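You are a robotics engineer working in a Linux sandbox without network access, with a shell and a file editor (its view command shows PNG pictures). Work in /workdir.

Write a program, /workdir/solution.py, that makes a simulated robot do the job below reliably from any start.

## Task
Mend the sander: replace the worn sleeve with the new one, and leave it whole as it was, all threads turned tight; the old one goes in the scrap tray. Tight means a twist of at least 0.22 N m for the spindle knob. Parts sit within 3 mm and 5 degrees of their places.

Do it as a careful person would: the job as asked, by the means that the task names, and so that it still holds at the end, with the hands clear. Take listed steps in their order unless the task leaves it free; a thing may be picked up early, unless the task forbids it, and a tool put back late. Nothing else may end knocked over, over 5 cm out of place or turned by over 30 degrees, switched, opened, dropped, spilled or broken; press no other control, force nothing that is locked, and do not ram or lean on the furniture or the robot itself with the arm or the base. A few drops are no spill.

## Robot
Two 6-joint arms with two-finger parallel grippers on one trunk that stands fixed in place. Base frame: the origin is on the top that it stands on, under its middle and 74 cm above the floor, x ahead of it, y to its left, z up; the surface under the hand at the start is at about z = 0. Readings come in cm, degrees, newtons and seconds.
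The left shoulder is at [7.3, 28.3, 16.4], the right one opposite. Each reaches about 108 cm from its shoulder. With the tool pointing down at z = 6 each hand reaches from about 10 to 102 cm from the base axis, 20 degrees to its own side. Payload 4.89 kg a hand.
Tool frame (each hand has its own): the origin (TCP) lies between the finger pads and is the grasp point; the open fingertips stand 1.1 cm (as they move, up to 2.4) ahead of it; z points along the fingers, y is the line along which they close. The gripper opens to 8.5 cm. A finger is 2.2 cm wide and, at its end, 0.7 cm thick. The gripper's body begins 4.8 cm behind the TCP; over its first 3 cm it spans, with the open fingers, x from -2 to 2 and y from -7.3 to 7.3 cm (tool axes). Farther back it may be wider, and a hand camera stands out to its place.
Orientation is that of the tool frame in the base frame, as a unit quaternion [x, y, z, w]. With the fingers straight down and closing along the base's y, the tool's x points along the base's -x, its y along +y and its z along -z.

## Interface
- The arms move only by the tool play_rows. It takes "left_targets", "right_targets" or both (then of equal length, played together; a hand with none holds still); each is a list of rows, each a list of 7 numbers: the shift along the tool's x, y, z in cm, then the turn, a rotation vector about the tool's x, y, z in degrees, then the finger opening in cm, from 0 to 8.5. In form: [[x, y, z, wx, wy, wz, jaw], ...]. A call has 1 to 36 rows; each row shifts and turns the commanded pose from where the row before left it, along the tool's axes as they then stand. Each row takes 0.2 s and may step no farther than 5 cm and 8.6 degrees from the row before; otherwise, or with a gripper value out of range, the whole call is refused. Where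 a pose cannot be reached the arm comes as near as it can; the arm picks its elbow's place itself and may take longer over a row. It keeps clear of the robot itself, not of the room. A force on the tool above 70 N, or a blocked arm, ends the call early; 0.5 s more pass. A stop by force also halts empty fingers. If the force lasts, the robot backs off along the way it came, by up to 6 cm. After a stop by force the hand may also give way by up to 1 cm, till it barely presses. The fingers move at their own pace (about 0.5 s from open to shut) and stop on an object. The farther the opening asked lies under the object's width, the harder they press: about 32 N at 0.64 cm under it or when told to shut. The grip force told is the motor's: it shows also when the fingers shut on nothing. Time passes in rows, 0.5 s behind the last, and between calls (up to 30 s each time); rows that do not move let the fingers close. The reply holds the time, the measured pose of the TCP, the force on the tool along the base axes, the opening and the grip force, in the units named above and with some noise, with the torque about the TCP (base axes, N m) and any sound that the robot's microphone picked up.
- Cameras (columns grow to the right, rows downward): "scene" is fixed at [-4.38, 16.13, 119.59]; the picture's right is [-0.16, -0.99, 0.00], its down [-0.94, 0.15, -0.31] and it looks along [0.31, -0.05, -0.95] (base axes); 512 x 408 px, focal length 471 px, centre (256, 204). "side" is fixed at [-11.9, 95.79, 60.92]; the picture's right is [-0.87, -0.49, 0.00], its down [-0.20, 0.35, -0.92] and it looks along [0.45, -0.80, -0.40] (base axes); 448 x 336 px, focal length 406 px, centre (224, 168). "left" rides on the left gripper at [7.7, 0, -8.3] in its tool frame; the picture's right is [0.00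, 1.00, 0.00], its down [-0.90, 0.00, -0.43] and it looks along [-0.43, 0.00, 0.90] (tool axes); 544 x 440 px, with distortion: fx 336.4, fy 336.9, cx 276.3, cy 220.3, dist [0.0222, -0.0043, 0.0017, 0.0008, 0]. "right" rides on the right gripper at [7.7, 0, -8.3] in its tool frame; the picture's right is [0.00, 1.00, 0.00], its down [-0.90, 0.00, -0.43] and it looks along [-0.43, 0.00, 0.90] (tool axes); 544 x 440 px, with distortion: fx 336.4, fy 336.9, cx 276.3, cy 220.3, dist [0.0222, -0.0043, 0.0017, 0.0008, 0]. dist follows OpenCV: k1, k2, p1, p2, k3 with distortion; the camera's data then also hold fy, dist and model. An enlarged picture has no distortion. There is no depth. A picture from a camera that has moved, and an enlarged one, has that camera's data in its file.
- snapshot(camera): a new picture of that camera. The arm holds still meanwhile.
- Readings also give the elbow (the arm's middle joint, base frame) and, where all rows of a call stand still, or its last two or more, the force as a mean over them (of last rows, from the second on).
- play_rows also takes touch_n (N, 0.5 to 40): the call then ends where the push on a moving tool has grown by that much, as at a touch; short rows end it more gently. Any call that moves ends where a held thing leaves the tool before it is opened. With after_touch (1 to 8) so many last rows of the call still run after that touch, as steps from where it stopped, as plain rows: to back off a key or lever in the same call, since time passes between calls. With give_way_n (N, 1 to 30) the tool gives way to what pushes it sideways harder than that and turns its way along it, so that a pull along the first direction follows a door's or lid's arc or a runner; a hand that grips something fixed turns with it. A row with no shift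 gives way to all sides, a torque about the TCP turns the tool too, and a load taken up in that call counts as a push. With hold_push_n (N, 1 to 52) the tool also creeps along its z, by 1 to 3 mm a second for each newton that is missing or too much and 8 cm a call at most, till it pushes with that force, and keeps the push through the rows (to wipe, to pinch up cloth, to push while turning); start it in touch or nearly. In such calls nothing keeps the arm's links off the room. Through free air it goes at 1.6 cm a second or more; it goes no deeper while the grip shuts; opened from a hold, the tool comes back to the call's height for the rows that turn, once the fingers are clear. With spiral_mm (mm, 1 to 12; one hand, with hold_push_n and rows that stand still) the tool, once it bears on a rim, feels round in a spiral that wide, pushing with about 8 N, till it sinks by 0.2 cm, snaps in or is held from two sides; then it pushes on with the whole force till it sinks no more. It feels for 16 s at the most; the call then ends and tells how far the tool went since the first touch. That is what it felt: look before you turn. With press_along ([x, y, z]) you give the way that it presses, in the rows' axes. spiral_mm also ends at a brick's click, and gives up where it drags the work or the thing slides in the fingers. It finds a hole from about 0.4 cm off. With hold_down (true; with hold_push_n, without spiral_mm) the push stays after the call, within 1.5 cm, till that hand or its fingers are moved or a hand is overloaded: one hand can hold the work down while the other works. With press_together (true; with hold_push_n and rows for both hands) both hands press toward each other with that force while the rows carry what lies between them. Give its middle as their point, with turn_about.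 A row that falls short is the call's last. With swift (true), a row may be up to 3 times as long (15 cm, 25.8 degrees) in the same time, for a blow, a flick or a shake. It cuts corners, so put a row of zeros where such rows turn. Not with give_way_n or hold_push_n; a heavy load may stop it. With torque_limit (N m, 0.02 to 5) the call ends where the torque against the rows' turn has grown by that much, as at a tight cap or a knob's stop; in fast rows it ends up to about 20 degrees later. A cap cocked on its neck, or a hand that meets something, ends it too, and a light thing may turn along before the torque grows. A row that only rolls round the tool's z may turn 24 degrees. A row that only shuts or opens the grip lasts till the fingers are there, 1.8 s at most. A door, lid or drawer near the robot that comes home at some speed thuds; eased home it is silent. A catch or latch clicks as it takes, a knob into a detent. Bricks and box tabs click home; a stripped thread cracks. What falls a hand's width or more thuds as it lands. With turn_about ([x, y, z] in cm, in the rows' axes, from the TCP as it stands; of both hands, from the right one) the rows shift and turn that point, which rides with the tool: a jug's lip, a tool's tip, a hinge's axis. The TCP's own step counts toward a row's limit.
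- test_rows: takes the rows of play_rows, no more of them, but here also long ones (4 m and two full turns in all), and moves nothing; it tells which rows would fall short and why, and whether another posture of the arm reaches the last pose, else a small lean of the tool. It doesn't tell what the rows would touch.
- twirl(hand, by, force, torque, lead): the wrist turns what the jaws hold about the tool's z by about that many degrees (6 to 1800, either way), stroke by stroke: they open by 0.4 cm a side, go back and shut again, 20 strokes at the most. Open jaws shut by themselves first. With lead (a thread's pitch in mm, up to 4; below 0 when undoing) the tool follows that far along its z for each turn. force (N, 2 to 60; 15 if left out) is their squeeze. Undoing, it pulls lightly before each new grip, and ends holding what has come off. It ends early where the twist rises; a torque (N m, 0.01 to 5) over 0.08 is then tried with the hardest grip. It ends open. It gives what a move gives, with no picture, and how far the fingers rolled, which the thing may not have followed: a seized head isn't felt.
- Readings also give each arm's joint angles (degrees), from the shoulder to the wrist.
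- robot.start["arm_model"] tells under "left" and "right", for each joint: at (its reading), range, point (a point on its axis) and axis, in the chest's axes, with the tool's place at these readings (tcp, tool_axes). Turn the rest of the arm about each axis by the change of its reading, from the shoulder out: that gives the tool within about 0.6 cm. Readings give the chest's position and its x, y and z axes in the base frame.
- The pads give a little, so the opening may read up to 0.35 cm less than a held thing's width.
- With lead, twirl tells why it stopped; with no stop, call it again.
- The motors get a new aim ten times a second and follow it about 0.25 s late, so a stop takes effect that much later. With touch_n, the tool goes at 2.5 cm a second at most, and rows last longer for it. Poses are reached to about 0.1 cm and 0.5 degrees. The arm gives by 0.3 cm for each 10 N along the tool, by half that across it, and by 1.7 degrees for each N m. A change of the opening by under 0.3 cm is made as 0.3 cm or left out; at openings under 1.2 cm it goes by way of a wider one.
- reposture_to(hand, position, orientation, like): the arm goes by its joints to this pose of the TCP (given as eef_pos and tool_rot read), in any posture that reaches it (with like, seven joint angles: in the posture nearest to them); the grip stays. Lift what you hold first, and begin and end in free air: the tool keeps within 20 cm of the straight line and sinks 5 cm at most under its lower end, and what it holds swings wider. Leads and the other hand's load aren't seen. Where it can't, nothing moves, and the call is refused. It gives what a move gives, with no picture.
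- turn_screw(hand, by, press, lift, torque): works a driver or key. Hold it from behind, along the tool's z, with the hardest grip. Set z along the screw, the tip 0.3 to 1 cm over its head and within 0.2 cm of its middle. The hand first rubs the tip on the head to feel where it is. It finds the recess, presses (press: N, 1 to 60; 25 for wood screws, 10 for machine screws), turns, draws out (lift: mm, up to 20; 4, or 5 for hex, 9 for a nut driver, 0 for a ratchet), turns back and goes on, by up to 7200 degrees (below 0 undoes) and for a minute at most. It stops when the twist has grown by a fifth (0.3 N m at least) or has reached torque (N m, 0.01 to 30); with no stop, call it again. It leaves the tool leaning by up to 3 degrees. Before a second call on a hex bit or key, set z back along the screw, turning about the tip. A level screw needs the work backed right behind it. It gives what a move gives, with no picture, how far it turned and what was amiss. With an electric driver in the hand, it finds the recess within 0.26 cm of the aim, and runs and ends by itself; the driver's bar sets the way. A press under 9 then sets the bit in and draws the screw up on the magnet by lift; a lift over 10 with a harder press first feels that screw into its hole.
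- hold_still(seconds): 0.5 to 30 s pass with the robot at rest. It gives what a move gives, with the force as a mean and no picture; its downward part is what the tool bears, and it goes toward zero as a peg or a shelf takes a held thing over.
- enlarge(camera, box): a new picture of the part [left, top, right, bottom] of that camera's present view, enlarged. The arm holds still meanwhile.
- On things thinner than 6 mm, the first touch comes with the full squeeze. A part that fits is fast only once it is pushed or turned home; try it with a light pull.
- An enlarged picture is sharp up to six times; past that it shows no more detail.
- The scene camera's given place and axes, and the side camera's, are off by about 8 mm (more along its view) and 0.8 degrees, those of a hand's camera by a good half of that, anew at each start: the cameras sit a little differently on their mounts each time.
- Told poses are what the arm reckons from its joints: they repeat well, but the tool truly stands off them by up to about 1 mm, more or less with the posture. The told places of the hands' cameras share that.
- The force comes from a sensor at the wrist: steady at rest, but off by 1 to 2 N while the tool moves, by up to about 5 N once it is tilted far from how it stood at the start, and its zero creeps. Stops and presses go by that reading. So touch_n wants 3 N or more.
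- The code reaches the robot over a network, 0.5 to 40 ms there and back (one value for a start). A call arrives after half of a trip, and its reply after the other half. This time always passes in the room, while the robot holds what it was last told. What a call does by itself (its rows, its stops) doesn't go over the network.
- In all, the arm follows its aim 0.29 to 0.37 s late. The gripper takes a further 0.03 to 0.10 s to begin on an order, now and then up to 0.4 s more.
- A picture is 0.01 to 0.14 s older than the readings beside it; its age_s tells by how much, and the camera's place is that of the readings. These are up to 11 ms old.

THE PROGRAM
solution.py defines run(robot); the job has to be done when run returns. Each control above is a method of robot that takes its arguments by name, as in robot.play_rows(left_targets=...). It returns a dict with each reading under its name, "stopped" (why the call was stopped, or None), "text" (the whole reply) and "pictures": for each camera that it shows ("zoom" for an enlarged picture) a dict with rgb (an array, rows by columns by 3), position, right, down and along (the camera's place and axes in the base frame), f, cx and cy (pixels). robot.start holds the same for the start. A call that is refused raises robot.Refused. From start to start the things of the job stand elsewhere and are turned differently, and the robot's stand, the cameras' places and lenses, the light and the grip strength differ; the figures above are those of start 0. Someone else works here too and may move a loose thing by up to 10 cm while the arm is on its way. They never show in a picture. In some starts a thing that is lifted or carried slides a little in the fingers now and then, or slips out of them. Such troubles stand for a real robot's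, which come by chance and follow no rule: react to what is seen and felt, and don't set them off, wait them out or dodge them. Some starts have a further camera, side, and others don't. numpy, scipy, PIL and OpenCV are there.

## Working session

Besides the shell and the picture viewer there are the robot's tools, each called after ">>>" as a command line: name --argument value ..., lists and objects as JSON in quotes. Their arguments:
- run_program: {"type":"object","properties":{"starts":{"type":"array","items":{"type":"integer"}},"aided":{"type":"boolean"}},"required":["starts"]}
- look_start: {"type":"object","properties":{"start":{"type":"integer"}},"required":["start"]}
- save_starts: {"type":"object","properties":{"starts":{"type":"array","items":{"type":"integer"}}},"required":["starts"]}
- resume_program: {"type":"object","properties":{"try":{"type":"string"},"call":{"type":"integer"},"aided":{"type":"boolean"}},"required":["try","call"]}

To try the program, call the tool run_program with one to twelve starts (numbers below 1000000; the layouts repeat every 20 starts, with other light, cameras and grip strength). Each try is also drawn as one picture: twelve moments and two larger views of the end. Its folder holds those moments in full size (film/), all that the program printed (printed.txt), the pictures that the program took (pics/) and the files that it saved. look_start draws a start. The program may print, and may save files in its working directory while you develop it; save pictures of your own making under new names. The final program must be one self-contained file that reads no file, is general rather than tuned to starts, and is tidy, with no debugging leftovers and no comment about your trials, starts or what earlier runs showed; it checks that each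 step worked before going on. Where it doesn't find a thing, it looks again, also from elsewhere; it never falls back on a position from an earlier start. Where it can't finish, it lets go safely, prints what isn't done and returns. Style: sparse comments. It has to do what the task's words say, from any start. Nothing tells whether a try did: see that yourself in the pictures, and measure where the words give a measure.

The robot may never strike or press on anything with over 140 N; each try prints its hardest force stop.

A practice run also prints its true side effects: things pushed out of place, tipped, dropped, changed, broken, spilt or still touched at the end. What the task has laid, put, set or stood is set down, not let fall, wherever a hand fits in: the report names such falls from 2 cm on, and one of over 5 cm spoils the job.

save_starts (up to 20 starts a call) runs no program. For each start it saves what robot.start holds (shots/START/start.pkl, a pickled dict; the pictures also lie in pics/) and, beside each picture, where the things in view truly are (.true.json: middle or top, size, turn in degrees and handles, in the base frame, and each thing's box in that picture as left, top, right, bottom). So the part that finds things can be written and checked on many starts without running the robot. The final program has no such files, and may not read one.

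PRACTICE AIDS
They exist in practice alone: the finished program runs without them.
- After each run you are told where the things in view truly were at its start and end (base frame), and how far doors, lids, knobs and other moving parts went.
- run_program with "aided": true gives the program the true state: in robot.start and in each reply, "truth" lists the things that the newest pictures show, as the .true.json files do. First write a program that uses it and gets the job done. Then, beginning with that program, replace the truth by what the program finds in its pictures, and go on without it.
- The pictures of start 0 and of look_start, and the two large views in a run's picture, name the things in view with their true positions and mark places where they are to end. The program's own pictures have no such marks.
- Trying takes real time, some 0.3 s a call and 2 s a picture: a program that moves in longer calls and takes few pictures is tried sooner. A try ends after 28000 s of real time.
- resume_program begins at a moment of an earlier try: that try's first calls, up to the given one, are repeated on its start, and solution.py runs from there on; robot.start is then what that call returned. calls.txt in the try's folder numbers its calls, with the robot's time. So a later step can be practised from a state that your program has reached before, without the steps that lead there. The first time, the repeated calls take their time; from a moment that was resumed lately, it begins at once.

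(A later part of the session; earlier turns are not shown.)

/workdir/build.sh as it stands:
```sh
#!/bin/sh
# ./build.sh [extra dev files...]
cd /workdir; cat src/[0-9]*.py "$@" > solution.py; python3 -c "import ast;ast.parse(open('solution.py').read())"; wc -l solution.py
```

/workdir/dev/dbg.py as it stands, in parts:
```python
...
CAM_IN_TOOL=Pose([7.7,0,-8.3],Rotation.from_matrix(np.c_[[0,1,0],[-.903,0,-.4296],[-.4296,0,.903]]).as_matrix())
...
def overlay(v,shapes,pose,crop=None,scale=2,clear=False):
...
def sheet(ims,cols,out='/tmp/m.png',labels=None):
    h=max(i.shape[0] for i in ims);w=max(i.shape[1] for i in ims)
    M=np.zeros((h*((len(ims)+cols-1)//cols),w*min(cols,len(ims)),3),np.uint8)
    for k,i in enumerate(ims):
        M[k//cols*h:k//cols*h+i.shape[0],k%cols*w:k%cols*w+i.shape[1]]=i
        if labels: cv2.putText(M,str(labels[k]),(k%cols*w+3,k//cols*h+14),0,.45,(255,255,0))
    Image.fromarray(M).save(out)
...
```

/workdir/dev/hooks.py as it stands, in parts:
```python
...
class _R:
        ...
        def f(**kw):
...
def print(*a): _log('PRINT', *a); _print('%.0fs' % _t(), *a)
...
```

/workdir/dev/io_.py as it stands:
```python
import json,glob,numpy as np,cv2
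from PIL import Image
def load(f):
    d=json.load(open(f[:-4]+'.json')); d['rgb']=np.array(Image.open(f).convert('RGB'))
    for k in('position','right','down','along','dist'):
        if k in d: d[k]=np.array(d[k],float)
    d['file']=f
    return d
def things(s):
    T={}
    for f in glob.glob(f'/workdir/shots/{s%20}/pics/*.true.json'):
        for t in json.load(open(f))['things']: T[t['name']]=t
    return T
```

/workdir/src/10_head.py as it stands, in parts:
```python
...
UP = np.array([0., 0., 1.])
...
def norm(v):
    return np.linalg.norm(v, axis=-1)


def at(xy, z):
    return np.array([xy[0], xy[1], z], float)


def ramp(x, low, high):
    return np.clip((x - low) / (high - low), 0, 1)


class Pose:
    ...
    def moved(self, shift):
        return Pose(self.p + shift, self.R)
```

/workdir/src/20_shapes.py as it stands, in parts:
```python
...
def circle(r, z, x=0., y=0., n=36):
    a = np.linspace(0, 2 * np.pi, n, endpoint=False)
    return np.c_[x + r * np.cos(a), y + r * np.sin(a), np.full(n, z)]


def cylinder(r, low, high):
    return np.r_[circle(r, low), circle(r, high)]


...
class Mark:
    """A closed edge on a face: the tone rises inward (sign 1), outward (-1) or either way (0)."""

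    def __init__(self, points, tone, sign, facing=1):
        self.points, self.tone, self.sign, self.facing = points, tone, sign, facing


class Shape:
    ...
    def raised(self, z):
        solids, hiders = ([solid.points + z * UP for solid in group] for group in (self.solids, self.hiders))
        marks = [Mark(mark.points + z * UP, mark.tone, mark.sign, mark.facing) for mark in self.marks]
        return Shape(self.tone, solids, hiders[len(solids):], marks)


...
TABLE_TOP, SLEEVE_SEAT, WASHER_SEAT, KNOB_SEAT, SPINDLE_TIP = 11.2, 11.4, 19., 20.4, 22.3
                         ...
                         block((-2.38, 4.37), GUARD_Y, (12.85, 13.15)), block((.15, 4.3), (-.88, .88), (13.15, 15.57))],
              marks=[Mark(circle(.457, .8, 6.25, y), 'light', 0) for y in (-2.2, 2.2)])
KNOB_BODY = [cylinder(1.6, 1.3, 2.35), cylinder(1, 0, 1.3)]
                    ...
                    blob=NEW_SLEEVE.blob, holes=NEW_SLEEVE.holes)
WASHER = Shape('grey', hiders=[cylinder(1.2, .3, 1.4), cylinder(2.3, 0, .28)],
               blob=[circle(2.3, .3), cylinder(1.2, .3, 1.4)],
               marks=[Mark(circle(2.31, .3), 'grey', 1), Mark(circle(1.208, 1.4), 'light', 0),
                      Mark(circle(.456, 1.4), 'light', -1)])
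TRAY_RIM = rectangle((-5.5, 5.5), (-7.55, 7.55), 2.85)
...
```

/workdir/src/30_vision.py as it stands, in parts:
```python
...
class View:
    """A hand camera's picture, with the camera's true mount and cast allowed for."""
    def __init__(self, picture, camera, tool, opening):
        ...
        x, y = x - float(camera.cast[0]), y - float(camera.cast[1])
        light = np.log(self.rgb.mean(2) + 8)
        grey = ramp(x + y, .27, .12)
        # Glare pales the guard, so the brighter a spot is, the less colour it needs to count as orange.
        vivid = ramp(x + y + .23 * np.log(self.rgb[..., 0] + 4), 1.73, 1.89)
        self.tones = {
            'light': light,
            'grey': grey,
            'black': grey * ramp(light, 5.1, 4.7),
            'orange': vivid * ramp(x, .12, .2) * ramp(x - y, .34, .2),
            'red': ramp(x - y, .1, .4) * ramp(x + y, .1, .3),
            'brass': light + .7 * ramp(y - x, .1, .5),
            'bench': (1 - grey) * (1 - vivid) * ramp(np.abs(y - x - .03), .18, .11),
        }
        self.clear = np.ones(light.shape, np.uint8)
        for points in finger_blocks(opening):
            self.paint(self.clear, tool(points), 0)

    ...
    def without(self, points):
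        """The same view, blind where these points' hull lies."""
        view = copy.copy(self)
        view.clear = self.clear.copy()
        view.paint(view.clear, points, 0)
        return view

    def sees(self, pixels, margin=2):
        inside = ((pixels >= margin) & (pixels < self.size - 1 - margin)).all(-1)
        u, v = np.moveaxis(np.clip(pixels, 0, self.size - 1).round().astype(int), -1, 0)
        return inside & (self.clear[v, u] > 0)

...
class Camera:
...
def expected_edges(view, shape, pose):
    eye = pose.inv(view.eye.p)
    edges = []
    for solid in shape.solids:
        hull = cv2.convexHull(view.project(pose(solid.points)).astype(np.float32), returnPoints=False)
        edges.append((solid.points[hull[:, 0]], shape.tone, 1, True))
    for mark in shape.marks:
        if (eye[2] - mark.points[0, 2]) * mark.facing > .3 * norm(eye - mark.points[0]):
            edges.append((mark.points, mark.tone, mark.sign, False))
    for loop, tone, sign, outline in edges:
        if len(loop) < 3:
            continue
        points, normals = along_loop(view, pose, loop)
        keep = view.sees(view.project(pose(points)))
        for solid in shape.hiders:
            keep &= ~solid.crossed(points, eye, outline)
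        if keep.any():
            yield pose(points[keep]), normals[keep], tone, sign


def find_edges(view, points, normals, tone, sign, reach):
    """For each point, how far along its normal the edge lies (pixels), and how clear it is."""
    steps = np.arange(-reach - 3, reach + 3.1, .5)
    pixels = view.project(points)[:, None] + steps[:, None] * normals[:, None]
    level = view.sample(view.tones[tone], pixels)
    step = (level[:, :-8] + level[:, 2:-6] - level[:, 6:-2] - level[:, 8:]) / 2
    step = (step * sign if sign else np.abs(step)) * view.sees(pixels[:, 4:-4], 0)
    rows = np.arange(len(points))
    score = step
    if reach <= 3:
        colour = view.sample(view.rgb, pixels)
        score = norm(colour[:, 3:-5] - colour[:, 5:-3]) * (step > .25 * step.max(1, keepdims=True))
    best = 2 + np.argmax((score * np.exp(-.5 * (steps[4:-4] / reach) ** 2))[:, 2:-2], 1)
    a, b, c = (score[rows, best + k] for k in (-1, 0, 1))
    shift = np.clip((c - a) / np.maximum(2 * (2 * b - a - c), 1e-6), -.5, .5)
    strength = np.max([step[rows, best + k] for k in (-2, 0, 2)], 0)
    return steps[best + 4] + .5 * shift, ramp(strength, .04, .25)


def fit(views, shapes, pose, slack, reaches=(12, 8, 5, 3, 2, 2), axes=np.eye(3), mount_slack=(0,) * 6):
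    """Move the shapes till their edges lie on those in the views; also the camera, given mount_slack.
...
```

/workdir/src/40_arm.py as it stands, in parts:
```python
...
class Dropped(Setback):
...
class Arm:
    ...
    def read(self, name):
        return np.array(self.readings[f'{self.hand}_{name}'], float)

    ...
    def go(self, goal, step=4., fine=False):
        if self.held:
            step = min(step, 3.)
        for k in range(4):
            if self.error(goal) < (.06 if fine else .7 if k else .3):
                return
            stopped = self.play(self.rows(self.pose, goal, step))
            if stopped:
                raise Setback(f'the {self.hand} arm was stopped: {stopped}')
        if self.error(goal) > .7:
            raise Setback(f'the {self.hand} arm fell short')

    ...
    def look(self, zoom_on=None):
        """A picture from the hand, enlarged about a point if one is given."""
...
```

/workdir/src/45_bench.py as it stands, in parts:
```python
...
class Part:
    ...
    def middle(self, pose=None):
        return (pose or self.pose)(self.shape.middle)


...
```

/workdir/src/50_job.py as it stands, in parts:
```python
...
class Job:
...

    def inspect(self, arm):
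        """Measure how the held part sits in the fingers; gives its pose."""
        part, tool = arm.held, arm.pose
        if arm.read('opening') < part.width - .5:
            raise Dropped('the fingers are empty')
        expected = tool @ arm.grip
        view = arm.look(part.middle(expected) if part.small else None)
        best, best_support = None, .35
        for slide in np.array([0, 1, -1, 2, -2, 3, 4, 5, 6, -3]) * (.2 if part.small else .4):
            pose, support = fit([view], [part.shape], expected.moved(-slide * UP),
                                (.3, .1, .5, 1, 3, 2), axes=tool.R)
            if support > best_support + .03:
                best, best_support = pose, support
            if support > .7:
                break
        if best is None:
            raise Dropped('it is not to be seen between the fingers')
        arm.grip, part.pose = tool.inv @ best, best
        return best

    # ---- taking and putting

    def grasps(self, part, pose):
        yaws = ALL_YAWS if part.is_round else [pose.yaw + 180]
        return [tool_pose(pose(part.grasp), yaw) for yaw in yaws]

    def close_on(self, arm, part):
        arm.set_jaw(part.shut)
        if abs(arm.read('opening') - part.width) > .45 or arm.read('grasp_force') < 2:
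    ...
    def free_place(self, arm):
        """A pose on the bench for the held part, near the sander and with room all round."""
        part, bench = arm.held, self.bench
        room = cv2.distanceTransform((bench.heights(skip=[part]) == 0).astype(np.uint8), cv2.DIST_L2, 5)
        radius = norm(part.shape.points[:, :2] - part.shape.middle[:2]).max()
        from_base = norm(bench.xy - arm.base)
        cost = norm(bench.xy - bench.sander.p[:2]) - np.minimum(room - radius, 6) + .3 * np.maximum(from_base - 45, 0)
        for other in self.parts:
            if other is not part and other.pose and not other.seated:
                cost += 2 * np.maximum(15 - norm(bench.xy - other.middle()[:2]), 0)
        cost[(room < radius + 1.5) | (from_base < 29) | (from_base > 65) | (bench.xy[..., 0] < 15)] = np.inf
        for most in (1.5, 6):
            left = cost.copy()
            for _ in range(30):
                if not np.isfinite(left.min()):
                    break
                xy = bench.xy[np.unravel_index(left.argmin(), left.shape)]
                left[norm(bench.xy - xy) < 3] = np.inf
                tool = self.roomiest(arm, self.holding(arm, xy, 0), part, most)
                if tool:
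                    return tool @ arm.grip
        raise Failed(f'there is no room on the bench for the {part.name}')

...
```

```bash
cd /workdir; awk '/> take .*washer/{exit} {print}' runs/013_start1/log.txt | grep -v "recognise" | cut -c1-170 | awk 'NR>30' | head -190
```

```text
  47.4    #43 r n9 {'touch_n': 6} p[30.4, -3.95, 27.09] F[-0.3, -0.1, 0.6] M0.010 op4.52 g0.0  
  48.2    #44 r n1  p[30.38, -3.97, 26.99] F[-0.2, 0.5, 0.5] M0.010 op4.52 g0.1  
  49.0    #45 r n1  p[30.4, -4.06, 26.98] F[-0.3, 0.4, 0.5] M0.000 op4.52 g0.0  
  49.9    #46 r n1  p[30.39, -3.97, 27.06] F[-0.3, 0.0, 0.4] M0.020 op4.52 g0.0  
  50.7    #47 r n1  p[30.39, -3.95, 26.99] F[0.1, 0.2, 0.4] M0.000 op4.52 g0.0  
  51.7    #48 r n1  p[30.39, -3.96, 26.98] F[0.1, 0.0, 0.3] M-0.030 op1.8 g29.5  
  51.7   fit inspect spindle guard v49 sup 0.97 [28.2  -3.95 11.19] y-0.0 t0.2 d [-0.    0.01 -0.01] ERR [-0.01 -0.03 -0.02] tilt 0
  51.7 < take True
  51.7 > draw_off right
  53.4    #50 r n5 {'touch_n': 12} p[30.36, -3.92, 29.51] F[0.0, 0.2, -1.6] M-0.020 op1.8 g29.9  
  53.4   fit inspect spindle guard v51 sup 0.98 [28.11 -3.91 13.77] y-0.1 t0.2 d [-0.06 -0.01  0.05] ERR [-0.07  0.    0.05] tilt 0
  54.2    #52 r n1  p[30.36, -3.92, 30.18] F[-0.3, 0.0, -1.2] M-0.040 op1.8 g29.0  
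  55.6    #53 r n4  p[40.45, -3.93, 30.21] F[-0.7, 0.0, -1.4] M-0.020 op1.8 g30.4  
  55.6   fit inspect spindle guard v54 sup 0.94 [38.2  -3.92 14.47] y0.1 t0.2 d [ 0.07  0.01 -0.01] ERR [0.03 0.01 0.05] tilt 0
  55.6 > free_place right
  55.6 < free_place [45.38 -6.3   0.  ] y-15.0 t0.0
  55.6 > set_down right [45.38 -6.3   0.  ] y-15.0 t0.0
  57.2    #57 r n3  p[47.52, -7.04, 30.26] F[-0.4, 0.5, -1.1] M-0.010 op1.8 g29.9  
  58.6    #58 r n4  p[47.42, -6.92, 18.72] F[-0.4, 0.0, -0.4] M0.010 op1.8 g29.5  
  58.6   fit inspect spindle guard v59 sup 0.99 [45.26 -6.21  2.97] y-15.2 t0.2 d [-0.05  0.08 -0.01] ERR [-0.02  0.05  0.05] tilt 0
  59.6    #60 r n2  p[47.54, -6.9, 16.97] F[-0.1, 0.0, -0.9] M0.010 op1.8 g29.7  
  61.5    #61 r n7 {'touch_n': 3.5} p[47.54, -6.89, 15.77] F[0.6, 0.2, 0.9] M0.000 op1.8 g29.7 es on the row's line, as far along as the tool got 
  61.5   fit inspect spindle guard v62 sup 0.99 [45.38 -6.24  0.06] y-15.2 t0.1 d [ 0.01 -0.03  0.04] ERR [0.   0.05 0.04] tilt 0
  62.6    #63 r n1  p[47.54, -6.9, 15.76] F[-0.1, 0.1, 0.7] M0.000 op4.52 g0.1  
  64.0    #64 r n4  p[47.58, -6.89, 20.79] F[-0.3, 0.2, -0.1] M-0.020 op4.52 g0.0  
  64.0   fit confirm spindle guard v65 sup 0.93 [45.37 -6.25  0.07] y-14.9 t0.1 d [-0.01 -0.01  0.01] ERR [-0.01  0.07  0.06] tilt 0
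  64.0 > study_sander right
  65.3    #67 r n3  p[47.51, -6.89, 29.02] F[-0.2, -0.1, -0.3] M-0.020 op4.52 g0.0  
  66.9    #68 r n5  p[28.23, -3.91, 28.97] F[-0.1, 0.1, 0.3] M0.010 op4.52 g0.0  
  68.1    #72 r n2  p[28.25, -3.91, 33.03] F[-0.1, 0.2, -0.4] M-0.010 op4.52 g0.1  
  71.3    #73 r n13  p[28.22, -3.97, 33.01] F[-0.3, -0.1, -0.1] M-0.030 op4.52 g0.1  
  74.6    #77 r n13  p[28.25, -3.96, 33.0] F[-0.3, 0.1, 0.0] M0.000 op4.52 g0.0  
  75.6    #78 r n2  p[28.17, -3.95, 29.05] F[-0.2, -0.2, 0.1] M-0.010 op4.52 g0.0  
  76.6    #82 r n1  p[28.18, -4.02, 32.97] F[-0.3, 0.3, -0.1] M-0.030 op4.52 g0.1  
  79.8    #83 r n13  p[28.24, -3.94, 32.98] F[0.2, -0.2, 0.1] M-0.010 op4.52 g0.1  
  79.8   fit study_sander sander v69 sup 0.95 [28.2  -3.96  0.  ] y-0.4 t0.0 d [-0. -0.  0.] mount [-0.12  0.1   0.19] [-0.27 -0.23 -0.02]
  79.8   fit study_sander sander v69 sup 0.92 [28.19 -3.97  0.  ] y-0.4 t0.0 d [-0.01 -0.01  0.  ] mount [-0.1   0.12  0.21] [-0.23 -0.28  0.1 ]
  79.8 > take right knob [28.19 -3.97 23.6 ] y-124.0 t180.0
  81.1    #86 r n1  p[28.24, -3.95, 32.98] F[0.2, 0.3, 0.0] M-0.010 op5.04 g0.1  
  82.2    #88 r n2  p[28.16, -3.97, 32.95] F[-0.1, 0.0, -0.2] M0.010 op5.04 g0.0  
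  83.2    #89 r n2  p[28.21, -3.95, 28.67] F[-0.6, 0.0, 0.3] M0.010 op5.04 g0.0  
  84.0    #90 r n1  p[28.2, -3.98, 28.07] F[-0.6, 0.1, -0.1] M0.010 op5.04 g0.1  
  86.4    #91 r n9 {'touch_n': 6} p[28.22, -4.02, 23.66] F[0.0, 0.2, 0.0] M0.010 op5.04 g0.0  
  87.2    #92 r n1  p[28.12, -3.94, 23.57] F[-0.1, 0.4, -0.1] M0.000 op5.04 g0.0  
  88.0    #93 r n1  p[28.22, -3.93, 23.64] F[0.0, -0.1, 0.2] M-0.010 op5.04 g0.0  
  88.8    #94 r n1  p[28.15, -4.05, 23.66] F[0.1, 0.4, -0.1] M-0.010 op5.04 g0.1  
  89.7    #95 r n1  p[28.24, -3.92, 23.54] F[0.0, 0.0, 0.8] M-0.020 op5.04 g0.0  
  90.7    #96 r n1  p[28.27, -3.94, 23.57] F[1.0, -1.2, 1.9] M-0.140 op3.36 g29.3  
  90.7   fit inspect spindle knob v97 sup 0.93 [28.18 -3.97 20.35] y-0.4 t0.1 d [-0.    0.   -0.05] ERR [-0.02  0.03 -0.07] tilt 0
  90.7 < take True
  90.7 > draw_off right
  90.7 > unscrew right
  94.3    #98 r n15  p[28.29, -3.98, 23.67] F[2.6, -2.5, 0.2] M-0.050 op3.36 g29.2  
  94.3   fit inspect spindle knob v99 sup 1.00 [28.18 -3.97 20.46] y-28.7 t0.2 d [-0.03  0.01  0.01] ERR [-0.02  0.03 -0.06] tilt 0
  95.3    #100 r n1  p[28.19, -3.97, 23.67] F[-0.3, -0.2, 0.0] M-0.010 op4.44 g0.0  
  99.0    #101 r n15  p[28.22, -3.96, 23.7] F[-0.1, -0.4, 0.4] M-0.030 op4.44 g0.0  
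  99.8    #102 r n1  p[28.22, -3.95, 23.66] F[0.0, -0.6, -0.3] M-0.010 op4.44 g0.1  
 100.6    #103 r n1  p[28.14, -3.97, 23.66] F[-0.1, -0.1, 0.2] M0.000 op4.44 g0.0  
 101.4    #104 r n1  p[28.21, -3.95, 23.66] F[-0.4, 0.0, 0.0] M-0.010 op4.44 g0.0  
 102.2    #105 r n1  p[28.21, -3.95, 23.65] F[-0.6, -0.4, -0.1] M-0.010 op4.44 g0.2  
 103.2    #106 r n1  p[28.24, -3.97, 23.68] F[1.3, -1.2, 0.8] M0.000 op3.36 g29.5  
 103.2   fit inspect spindle knob v107 sup 0.98 [28.2  -3.97 20.46] y-0.3 t0.1 d [ 0.02  0.   -0.01] ERR [ 0.01  0.03 -0.07] tilt 0
 107.0    #108 r n15  p[28.26, -4.01, 23.82] F[3.6, 0.1, -0.4] M-0.020 op3.36 g30.2  
 107.0   fit inspect spindle knob v109 sup 1.00 [28.19 -3.97 20.58] y-28.1 t0.1 d [-0.05  0.03 -0.01] ERR [-0.01  0.03 -0.04] tilt 0
 108.0    #110 r n1  p[28.15, -4.01, 23.79] F[-0.1, 0.0, 0.0] M0.020 op4.44 g0.0  
 111.6    #111 r n15  p[28.17, -4.01, 23.77] F[-0.2, -0.1, 0.3] M-0.010 op4.44 g0.1  
 112.4    #112 r n1  p[28.16, -4.0, 23.77] F[-0.1, -0.2, 0.3] M-0.010 op4.44 g0.0  
 114.0    #113 r n1  p[28.2, -4.02, 23.79] F[-0.2, -4.1, 0.7] M0.020 op3.36 g29.1  
 114.0   fit inspect spindle knob v114 sup 0.99 [28.2  -3.97 20.59] y-0.4 t0.1 d [ 0.01 -0.    0.01] ERR [ 0.    0.03 -0.03] tilt 0
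 117.7    #115 r n15  p[28.21, -4.0, 23.92] F[-0.1, -3.7, -1.5] M-0.050 op3.36 g29.3  
 117.7   fit inspect spindle knob v116 sup 1.00 [28.18 -3.96 20.72] y-28.9 t0.0 d [-0.05 -0.   -0.  ] ERR [-0.02  0.04 -0.  ] tilt 0
 119.2    #117 r n1  p[28.21, -4.01, 23.92] F[-0.2, -0.1, 0.0] M-0.020 op4.44 g0.1  
 122.8    #118 r n15  p[28.21, -3.92, 23.95] F[0.2, 0.1, 0.3] M-0.010 op4.44 g0.1  
 123.6    #119 r n1  p[28.22, -4.02, 23.94] F[0.0, 0.4, 0.4] M0.000 op4.44 g0.1  
 124.4    #120 r n1  p[28.19, -3.94, 23.93] F[0.1, 0.3, 0.1] M0.000 op4.44 g0.0  
 125.2    #121 r n1  p[28.1, -4.01, 23.95] F[0.1, 0.0, 0.0] M-0.010 op4.44 g0.1  
 126.0    #122 r n1  p[28.19, -3.9, 23.8] F[0.3, 0.4, 0.3] M0.000 op4.44 g0.0  
 127.0    #123 r n1  p[28.27, -3.96, 23.88] F[2.1, -1.5, 1.1] M0.000 op3.32 g30.0  
 127.0   fit inspect spindle knob v124 sup 1.00 [28.16 -3.99 20.7 ] y-0.4 t0.1 d [-0.03 -0.02 -0.02] ERR [-0.04  0.01 -0.02] tilt 0
 130.7    #125 r n15  p[28.29, -3.98, 24.0] F[2.2, -2.9, 0.4] M-0.050 op3.32 g30.1  
 130.7   fit inspect spindle knob v126 sup 1.00 [28.2  -3.97 20.82] y-28.3 t0.1 d [ 0.01 -0.01 -0.  ] ERR [-0.    0.03 -0.11] tilt 0
 131.7    #127 r n1  p[28.19, -3.98, 23.99] F[0.5, -0.2, 0.3] M-0.020 op4.4 g0.1  
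 135.3    #128 r n15  p[28.19, -3.99, 24.03] F[0.3, 0.1, 0.3] M0.000 op4.4 g0.0  
 136.2    #129 r n1  p[28.2, -3.89, 24.02] F[0.4, -0.2, 0.0] M-0.010 op4.4 g0.0  
 137.0    #130 r n1  p[28.2, -4.0, 24.04] F[0.3, 0.2, 0.2] M-0.020 op4.4 g0.0  
 137.8    #131 r n1  p[28.2, -3.99, 24.05] F[0.1, -0.4, 0.1] M-0.010 op4.4 g0.1  
 138.6    #132 r n1  p[28.18, -3.98, 23.92] F[0.0, -0.1, 0.2] M-0.010 op4.4 g0.0  
 139.6    #133 r n1  p[28.21, -4.0, 23.94] F[2.4, -1.2, 0.5] M-0.010 op3.28 g30.1  
 139.6   fit inspect spindle knob v134 sup 1.00 [28.19 -3.98 20.81] y-0.4 t0.0 d [ 0.01 -0.   -0.  ] ERR [-0.01  0.03 -0.11] tilt 0
 143.2    #135 r n15  p[28.23, -4.01, 24.05] F[4.1, -5.1, -1.6] M-0.020 op3.28 g29.7  
 143.2   fit inspect spindle knob v136 sup 1.00 [28.19 -3.98 20.93] y-28.1 t0.2 d [-0.05  0.    0.01] ERR [-0.01  0.02 -0.09] tilt 0
 144.7    #137 r n5 {'touch_n': 5} p[28.23, -4.01, 24.05] F[-0.1, -0.4, 0.0] M0.010 op3.28 g29.9 es on the row's line, as far along as the tool got 
 145.7    #138 r n1  p[28.23, -4.01, 24.04] F[0.1, -0.2, 0.4] M-0.010 op4.36 g0.1  
 149.3    #139 r n15  p[28.16, -3.96, 24.0] F[0.2, -0.1, 0.4] M0.010 op4.4 g0.0  
 150.1    #140 r n1  p[28.27, -3.95, 24.23] F[0.0, 0.1, -0.1] M-0.010 op4.4 g0.1  
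 150.9    #141 r n1  p[28.15, -3.95, 24.09] F[0.1, 0.2, 0.2] M0.010 op4.36 g0.1  
 151.8    #142 r n1  p[28.15, -3.95, 24.08] F[0.3, -0.2, 0.3] M0.020 op4.36 g0.1  
 152.6    #143 r n1  p[28.21, -4.03, 24.19] F[-0.1, 0.1, 0.3] M-0.010 op4.36 g0.1  
 154.2    #144 r n1  p[28.21, -4.01, 24.21] F[-0.1, -0.1, 0.3] M-0.040 op3.28 g30.2  
 154.2   fit inspect spindle knob v145 sup 1.00 [28.2  -3.98 20.94] y-0.5 t0.2 d [ 0.01 -0.01  0.01] ERR [-0.    0.02 -0.08] tilt 0
 157.8    #146 r n15  p[28.21, -4.01, 24.32] F[0.3, 0.0, 0.6] M-0.040 op3.28 g29.1  
 157.8   fit inspect spindle knob v147 sup 1.00 [28.21 -3.95 21.05] y-28.4 t0.1 d [-0.    0.02  0.  ] ERR [ 0.01  0.04 -0.07] tilt 0
 159.0    #148 r n5 {'touch_n': 5} p[28.21, -4.01, 24.32] F[-0.1, -0.1, -0.5] M0.000 op3.28 g29.2 es on the row's line, as far along as the tool got 
 160.2    #149 r n5 {'touch_n': 5} p[28.21, -4.01, 24.32] F[-0.3, -0.3, -0.9] M0.000 op3.28 g29.5 es on the row's line, as far along as the tool got 
 161.4    #150 r n5 {'touch_n': 5} p[28.21, -4.01, 24.32] F[-0.4, -0.5, -0.6] M0.000 op3.28 g28.7 es on the row's line, as far along as the tool got 
 162.6    #151 r n5 {'touch_n': 5} p[28.21, -4.01, 24.32] F[-0.4, -0.2, -0.6] M0.000 op3.28 g29.1 es on the row's line, as far along as the tool got 
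 163.6    #152 r n1  p[28.21, -4.01, 24.32] F[-0.2, 0.0, -0.1] M-0.010 op4.4 g0.0  
 167.2    #153 r n15  p[28.21, -4.03, 24.28] F[-0.1, 0.3, 0.3] M-0.020 op4.4 g0.1  
 168.1    #154 r n1  p[28.23, -3.94, 24.28] F[-0.3, -0.3, 0.0] M-0.020 op4.4 g0.0  
 168.9    #155 r n1  p[28.08, -3.94, 24.26] F[0.2, -0.2, -0.4] M-0.020 op4.4 g0.1  
 169.7    #156 r n1  p[28.21, -4.03, 24.28] F[0.2, -0.1, 0.1] M0.000 op4.4 g0.1  
 170.5    #157 r n1  p[28.21, -3.95, 24.26] F[0.1, 0.1, -0.4] M0.000 op4.4 g0.2  
 172.1    #158 r n1  p[28.23, -3.97, 24.28] F[0.5, -0.7, 2.2] M-0.030 op3.32 g30.0  
 172.1   fit inspect spindle knob v159 sup 1.00 [28.19 -4.   21.03] y-0.4 t0.0 d [ 0.01 -0.03 -0.02] ERR [-0.01  0.   -0.09] tilt 0
 175.8    #160 r n15  p[28.25, -3.96, 24.35] F[0.0, -0.5, 0.0] M-0.020 op3.32 g29.5  
 175.8   fit inspect spindle knob v161 sup 1.00 [28.16 -3.95 21.1 ] y-28.4 t0.2 d [-0.03  0.01 -0.  ] ERR [-0.04  0.05 -0.12] tilt 0
 177.4    #162 r n5 {'touch_n': 5} p[28.27, -3.94, 24.95] F[0.0, -0.4, -0.8] M-0.030 op3.32 g30.2  
 177.4   fit inspect spindle knob v163 sup 1.00 [28.16 -3.92 21.7 ] y-28.4 t0.0 d [-0.02  0.02 -0.01] ERR [-0.04  0.08 -0.13] tilt 0
 178.4    #164 r n2  p[28.2, -3.98, 26.94] F[0.3, -0.2, -0.5] M0.000 op3.32 g29.4  
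 178.4   fit inspect spindle knob v165 sup 1.00 [28.13 -3.97 23.73] y-28.4 t0.1 d [ 0.04 -0.    0.04] ERR [0.03 0.03 0.  ] tilt 0
 178.4 > free_place right
 178.4 < free_place [ 28. -23.   0.] y-165.0 t0.0
 178.4 > set_down right [ 28. -23.   0.] y-165.0 t0.0
 183.1    #168 r n18  p[28.01, -23.03, 26.91] F[-0.2, 0.4, 0.1] M-0.020 op3.32 g29.9  
 185.2    #169 r n7  p[27.84, -23.12, 6.2] F[0.0, 0.0, -0.1] M0.000 op3.32 g29.8  
 185.2   fit inspect spindle knob v170 sup 1.00 [ 27.88 -22.98   2.98] y-164.9 t0.4 d [-0.02  0.12 -0.  ] ERR [-0.02  0.03 -0.04] tilt 0
 186.2    #171 r n2  p[28.02, -23.13, 4.48] F[-0.1, -0.1, 0.7] M0.000 op3.32 g30.3  
 188.0    #172 r n6 {'touch_n': 3.5} p[28.09, -23.1, 3.18] F[0.1, -0.1, 1.0] M0.000 op3.32 g29.8 es on the row's line, as far along as the tool got 
 189.0    #173 r n2 {'touch_n': 3.5} p[28.08, -23.1, 3.18] F[0.3, -0.2, 1.1] M0.000 op3.32 g30.1 es on the row's line, as far along as the tool got 
 189.9    #174 r n2 {'touch_n': 3.5} p[28.08, -23.1, 3.18] F[0.3, -0.1, 1.1] M0.000 op3.32 g29.9 es on the row's line, as far along as the tool got 
 190.9    #175 r n2 {'touch_n': 3.5} p[28.07, -23.1, 3.18] F[0.2, -0.5, 0.8] M0.000 op3.32 g29.9 es on the row's line, as far along as the tool got 
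 190.9   fit inspect spindle knob v176 sup 1.00 [ 28.1  -22.94  -0.04] y-165.0 t0.3 d [-0. -0. -0.] ERR [-0.    0.06 -0.06] tilt 0
 191.9    #177 r n1  p[28.07, -23.1, 3.17] F[0.0, -0.3, 0.5] M0.000 op5.0 g0.0  
 193.3    #178 r n4  p[28.03, -23.14, 8.19] F[-0.4, -0.1, -0.4] M-0.040 op5.0 g0.1  
 193.3   fit confirm spindle knob v179 sup 1.00 [ 28.05 -22.91  -0.04] y-165.0 t0.3 d [-0.05  0.03 -0.  ] ERR [ 0.05  0.08 -0.06] tilt 0
```

```bash
cd /workdir; cat >> dev/dbg.py <<'E'
import pickle
class RunViews:
    """Views of a run, by call number."""
    def __init__(s,run):
        s.run=run; s.d=pickle.load(open(f'/workdir/runs/{run}/views.pkl','rb')); s.recs=s.d['views']
        s.files=[f for f in sorted(glob.glob(f'/workdir/runs/{run}/pics/*.png'),key=lambda f:int(f.split('/')[-1].split('_')[0])) if not f.split('/')[-1].startswith('000')]
        s.byfile={}
        cand=[(f,json.load(open(f[:-4]+'.json'))) for f in s.files if f.endswith(('_zoom.png','_left.png','_right.png'))]
        k=0
        for r in s.recs:
            eye=Pose(*r['tool'])@CAM_IN_TOOL
            kind='zoom' if r['zoom'] else r['hand']
            j=k
            while j<len(cand) and not(cand[j][0].endswith(kind+'.png') and norm(np.array(cand[j][1]['position'])-eye.p)<.15): j+=1
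            if j<len(cand): r['file']=cand[j][0]; k=j+1
        s.n={r['n']:r for r in s.recs}
    def view(s,n):
        r=s.n[n]; p=load(r['file']); cam=Camera(p['rgb']); cam.cast=r['cast']; cam.mount=Pose(*r['mount'])
        v=View(p,cam,Pose(*r['tool']),r['opening']); v.n=n; v.rec=r; return v
E
python3 - <<'E'
exec(open('/workdir/dev/dbg.py').read())
ims=[]
for run,n in (('013_start1',195),('013_start4',198)):
    R=RunViews(run); v=R.view(n); print(v.rec['file'], v.rec['truth'].keys())
    p=Pose(*v.rec['fits'][0][2])
    ims+= [np.clip(v.rgb,0,255).astype(np.uint8), overlay(v,[WASHER],p,scale=1,clear=True)]
sheet(ims,2)
E
```

```text
/workdir/runs/013_start1/pics/224_zoom.png dict_keys(['new sleeve', 'collar washer', 'spindle guard', 'spindle knob', 'worn sleeve', 'scrap', 'scrap tray', 'leaflet'])
/workdir/runs/013_start4/pics/227_zoom.png dict_keys(['new sleeve', 'collar washer', 'spindle guard', 'spindle knob', 'worn sleeve', 'scrap', 'scrap tray', 'leaflet'])
```

View /tmp/m.png

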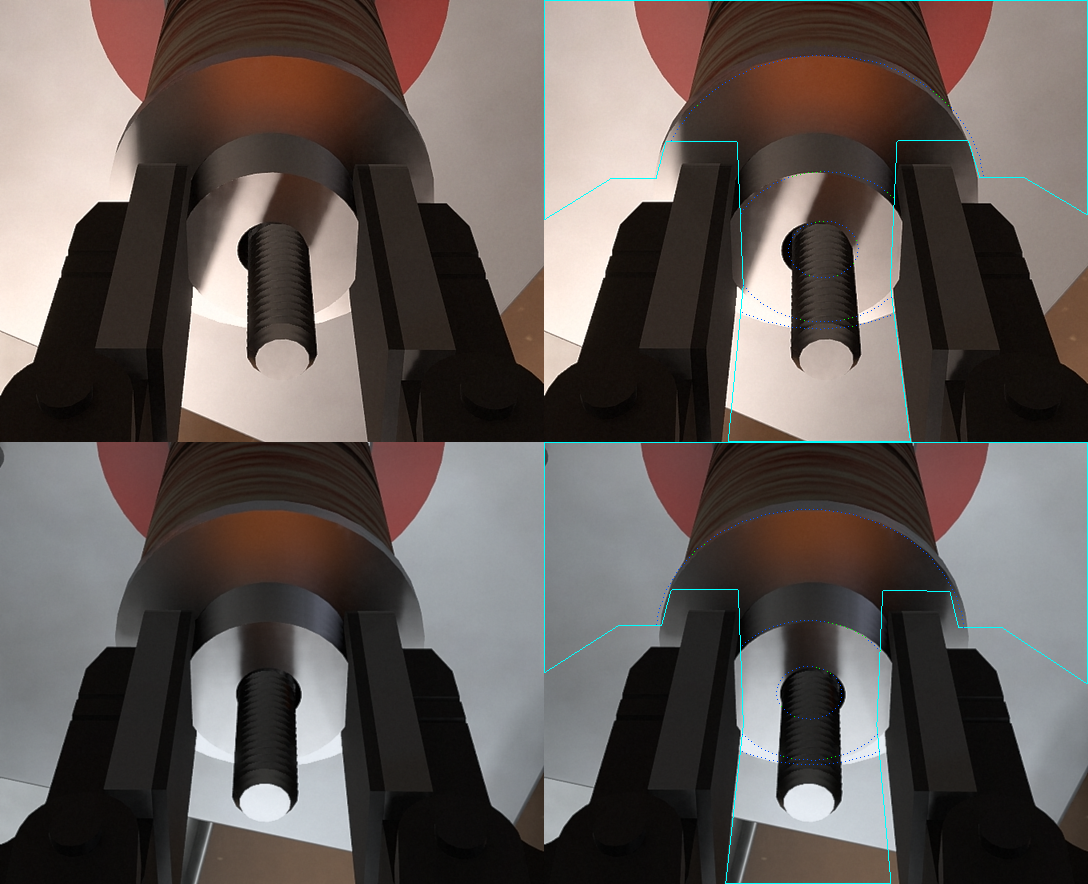

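```bash
cd /workdir; python3 - <<'E'
import re
p='src/30_vision.py'; s=open(p).read()
s=s.replace("""            'black': grey * ramp(light, 5.1, 4.7),
""","""            'any': np.log(self.rgb + 12),
""")
s=s.replace("""    step = (step * sign if sign else np.abs(step)) * view.sees(pixels[:, 4:-4], 0)
""","""    step = (norm(step) / 2 if step.ndim == 3 else step * sign) * view.sees(pixels[:, 4:-4], 0)
""")
s=s.replace("if (eye[2] - mark.points[0, 2]) * mark.facing > .3 * norm(eye - mark.points[0]):","if eye[2] - mark.points[0, 2] > .3 * norm(eye - mark.points[0]):")
open(p,'w').write(s)
p='src/20_shapes.py'; s=open(p).read()
s=s.replace('''    """A closed edge on a face: the tone rises inward (sign 1), outward (-1) or either way (0)."""

    def __init__(self, points, tone, sign, facing=1):
        self.points, self.tone, self.sign, self.facing = points, tone, sign, facing
''','''    """A closed edge on a face, across which the tone rises inward (sign 1) or outward (-1)."""

    def __init__(self, points, tone='any', sign=1):
        self.points, self.tone, self.sign = points, tone, sign
''')
s=s.replace("mark.sign, mark.facing)","mark.sign)")
s=s.replace("Mark(circle(.457, .8, 6.25, y), 'light', 0)","Mark(circle(.457, .8, 6.25, y))")
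s=s.replace("""hiders=[cylinder(1.2, .3, 1.4), cylinder(2.3, 0, .28)],""","""hiders=[cylinder(1.19, .3, 1.4), cylinder(2.29, 0, .28)],""")
s=s.replace("""               marks=[Mark(circle(2.31, .3), 'grey', 1), Mark(circle(1.208, 1.4), 'light', 0),
                      Mark(circle(.456, 1.4), 'light', -1)])""","""               marks=[Mark(circle(r, z)) for r, z in ((2.31, 0), (2.31, .3), (1.208, .3), (1.208, 1.4))]
               + [Mark(circle(.456, 1.4), 'light', -1)])""")
open(p,'w').write(s)
E
python3 - <<'E'
exec(open('/workdir/dev/dbg.py').read())
ims=[]
for run,n in (('013_start1',195),('013_start4',198)):
    R=RunViews(run); v=R.view(n)
    p0=Pose(*v.rec['fits'][0][2])
    v=v.without(Pose(at(p0.p,0))(cylinder(.55,20.4,22.3)))
    for sl in (0,.2,-.2,.4,-.4,.6,.9):
        p,sup=fit([v],[WASHER],p0.moved(-sl*UP),(.3,.1,.5,1,3,2),axes=v.tool.R)
        print(sl,round(sup,2),p.p,round(p.tilt,1),p(WASHER.middle)-v.rec['truth']['collar washer']['centre'])
        if sl==0: ims+=[overlay(v,[WASHER],p,scale=1.6,clear=True)[:560,120:760]]
sheet(ims,2)
E
```

```text
0 0.55 [28.258 -3.924 19.002] 0.5 [-0.038  0.08   0.002]
0.2 0.54 [28.258 -3.924 19.002] 0.5 [-0.038  0.08   0.002]
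-0.2 0.55 [28.258 -3.925 19.003] 0.5 [-0.038  0.08   0.003]
0.4 0.25 [28.204 -3.909 18.429] 0.8 [-0.092  0.082 -0.571]
-0.4 0.58 [28.293 -3.968 19.259] 2.6 [0.013 0.006 0.258]
0.6 0.25 [28.207 -3.906 18.237] 0.3 [-0.096  0.097 -0.763]
0.9 0.23 [28.226 -3.929 17.927] 0.2 [-0.075  0.073 -1.073]
0 0.69 [33.184 10.921 19.054] 0.3 [-0.013 -0.08   0.054]
0.2 0.69 [33.184 10.921 19.052] 0.3 [-0.013 -0.08   0.052]
-0.2 0.69 [33.184 10.92  19.055] 0.3 [-0.013 -0.081  0.055]
0.4 0.4 [33.179 10.939 18.725] 0.5 [-0.019 -0.067 -0.275]
-0.4 0.69 [33.184 10.92  19.054] 0.3 [-0.013 -0.081  0.054]
0.6 0.26 [33.187 10.973 18.28 ] 0.4 [-0.014 -0.022 -0.72 ]
0.9 0.28 [33.171 11.016 17.971] 1.4 [-0.028 -0.001 -1.029]
```

View /tmp/m.png

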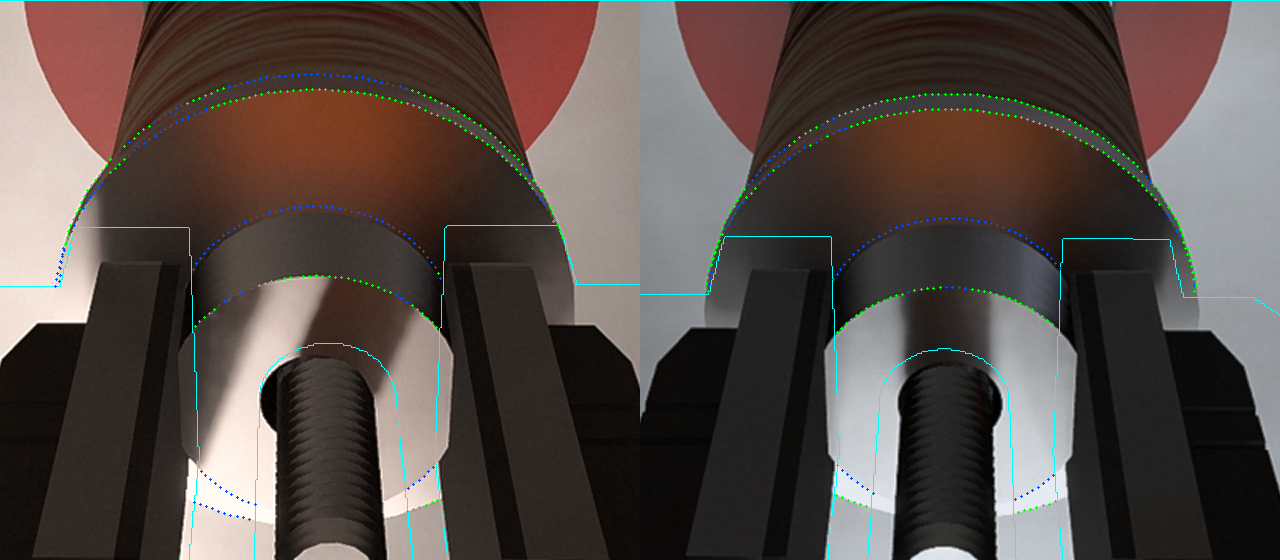

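```bash
cd /workdir; python3 - <<'E'
p='src/50_job.py'; s=open(p).read()
old=s[s.index("    def inspect(self, arm):"):s.index("    # ---- taking and putting")]
new='''    def inspect(self, arm):
        """Measure how the held part sits in the fingers; gives its pose."""
        part, tool = arm.held, arm.pose
        if arm.read('opening') < part.width - .5 or arm.read('grasp_force') < 1:
            raise Dropped('the fingers are empty')
        best, best_support = tool @ arm.grip, .27
        expected, top = best, best(part.shape.points)[:, 2].max()
        view = arm.look(part.middle(expected) if part.small else None)
        if top < SPINDLE_TIP and norm((expected.p - arm.sander.p)[:2]) < 1:
            view = view.without(arm.sander(cylinder(.5, top, SPINDLE_TIP)))
        for slide in np.array([0, 1, -1, 2, -2, 3, 4, 5, 6, -3]) * (.2 if part.small else .4):
            pose, support = fit([view], [part.shape], expected.moved(-slide * UP),
                                (.3, .1, .5, 1, 3, 2), axes=tool.R)
            if support > best_support + .08:
                best, best_support = pose, support
            if support > .7:
                break
        arm.grip, part.pose = tool.inv @ best, best
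        return best

'''
s=s.replace(old,new)
s=s.replace("| (bench.xy[..., 0] < 15)]","| (bench.xy[..., 0] < 15) | (norm(bench.xy) < 24)]")
open(p,'w').write(s)
p='src/40_arm.py'; s=open(p).read()
s=s.replace("(.06 if fine else .7 if k else .3)","(.1 if fine else .7 if k else .3)")
open(p,'w').write(s)
E
./build.sh dev/hooks.py
```

```text
1231 solution.py
```

>>> run_program --starts '[1,4,3,9]' --aided true

```text
start 1: the program ran to its end; ended at 506 s after 456 calls; force stops 0; side effects: none; picture: runs/014_start1/film.png
truly, at the start (base frame, cm): new sleeve middle [38.7, -21.4, 3.8], turned -102.0 degrees; collar washer middle [28.2, -4.0, 19.7], turned -90.0 degrees; spindle guard middle [30.9, -4.0, 19.0], turned -90.0 degrees; worn sleeve middle [28.2, -4.0, 15.2], turned -90.0 degrees; scrap top [30.2, 21.0, 0.4], turned -87.0 degrees; leaflet middle [52.5, 33.8, 13.3], turned -97.0 degrees; scrap tray middle [30.2, 21.0, 1.5], turned -87.0 degrees
truly, at the end (base frame, cm): new sleeve middle [28.3, -4.0, 15.2], turned -74.0 degrees; collar washer middle [28.2, -4.0, 19.7], turned -85.0 degrees; spindle guard middle [30.9, -4.0, 19.0], turned -90.0 degrees; spindle knob middle [28.2, -4.0, 21.6], turned 44.0 degrees; worn sleeve middle [30.3, 20.9, 4.2], turned 120.0 degrees; scrap top [30.2, 21.0, 0.4], turned -87.0 degrees; leaflet middle [52.5, 33.8, 13.3], turned -97.0 degrees
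501s The sander is mended.

start 4: the program ran to its end; ended at 519 s after 442 calls; force stops 0; side effects: none; picture: runs/014_start4/film.png
truly, at the start (base frame, cm): new sleeve middle [42.9, -13.5, 3.8], turned 4.0 degrees; collar washer middle [33.2, 11.0, 19.7], turned -90.0 degrees; spindle guard middle [35.9, 11.0, 19.0], turned -90.0 degrees; spindle knob middle [33.2, 11.0, 21.6], turned -90.0 degrees; worn sleeve middle [33.2, 11.0, 15.2], turned -90.0 degrees; scrap top [35.2, 36.0, 0.4], turned -87.0 degrees; leaflet middle [64.4, 37.5, 13.3], turned -94.0 degrees
truly, at the end (base frame, cm): new sleeve middle [33.2, 11.0, 15.2], turned 34.0 degrees; collar washer middle [33.2, 11.1, 19.7], turned -100.0 degrees; spindle guard middle [35.9, 11.1, 19.0], turned -90.0 degrees; spindle knob middle [33.2, 11.0, 21.6], turned 72.0 degrees; worn sleeve middle [35.2, 36.0, 4.2], turned -49.0 degrees; scrap top [35.2, 36.0, 0.4], turned -87.0 degrees
513s The sander is mended.

start 3: the program ran to its end; ended at 521 s after 456 calls; force stops 0; side effects: none; picture: runs/014_start3/film.png
truly, at the start (base frame, cm): new sleeve middle [40.6, -38.6, 3.8], turned -49.0 degrees; collar washer middle [33.2, -4.0, 19.7], turned -90.0 degrees; spindle guard middle [35.9, -4.0, 19.0], turned -90.0 degrees; spindle knob middle [33.2, -4.0, 21.6], turned -90.0 degrees; worn sleeve middle [33.2, -4.0, 15.2], turned -90.0 degrees; scrap top [35.2, 21.0, 0.4], turned -87.0 degrees; scrap tray middle [35.2, 21.0, 1.5], turned -87.0 degrees
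truly, at the end (base frame, cm): new sleeve middle [33.2, -4.0, 15.2], turned -5.0 degrees; collar washer middle [33.3, -4.0, 19.7], turned -66.0 degrees; spindle guard middle [35.9, -4.0, 19.0], turned -90.0 degrees; spindle knob middle [33.2, -4.0, 21.6], turned 83.0 degrees; worn sleeve middle [35.2, 21.1, 4.2], turned 0.0 degrees
515s The sander is mended.

start 9: the program ran to its end; ended at 497 s after 448 calls; force stops 0; side effects: none; picture: runs/014_start9/film.png
truly, at the start (base frame, cm): new sleeve middle [14.5, -22.1, 3.8], turned 126.0 degrees; collar washer middle [23.2, -4.0, 19.7], turned -90.0 degrees; spindle guard middle [25.9, -4.0, 19.0], turned -90.0 degrees; spindle knob middle [23.2, -4.0, 21.6], turned -90.0 degrees; worn sleeve middle [23.2, -4.0, 15.2], turned -90.0 degrees; scrap top [25.2, 21.0, 0.4], turned -87.0 degrees; leaflet middle [46.4, 27.5, 13.3], turned -92.0 degrees; wood stain tin middle [58.7, -53.0, 5.9], turned -54.0 degrees
truly, at the end (base frame, cm): new sleeve middle [23.2, -4.1, 15.2], turned 141.0 degrees; collar washer middle [23.1, -4.0, 19.7], turned -98.0 degrees; spindle guard middle [25.9, -4.0, 19.0], turned -90.0 degrees; spindle knob middle [23.2, -4.0, 21.6], turned 72.0 degrees; worn sleeve middle [25.2, 20.9, 4.2], turned -76.0 degrees; leaflet middle [46.4, 27.5, 13.3], turned -92.0 degrees
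492s The sander is mended.
```

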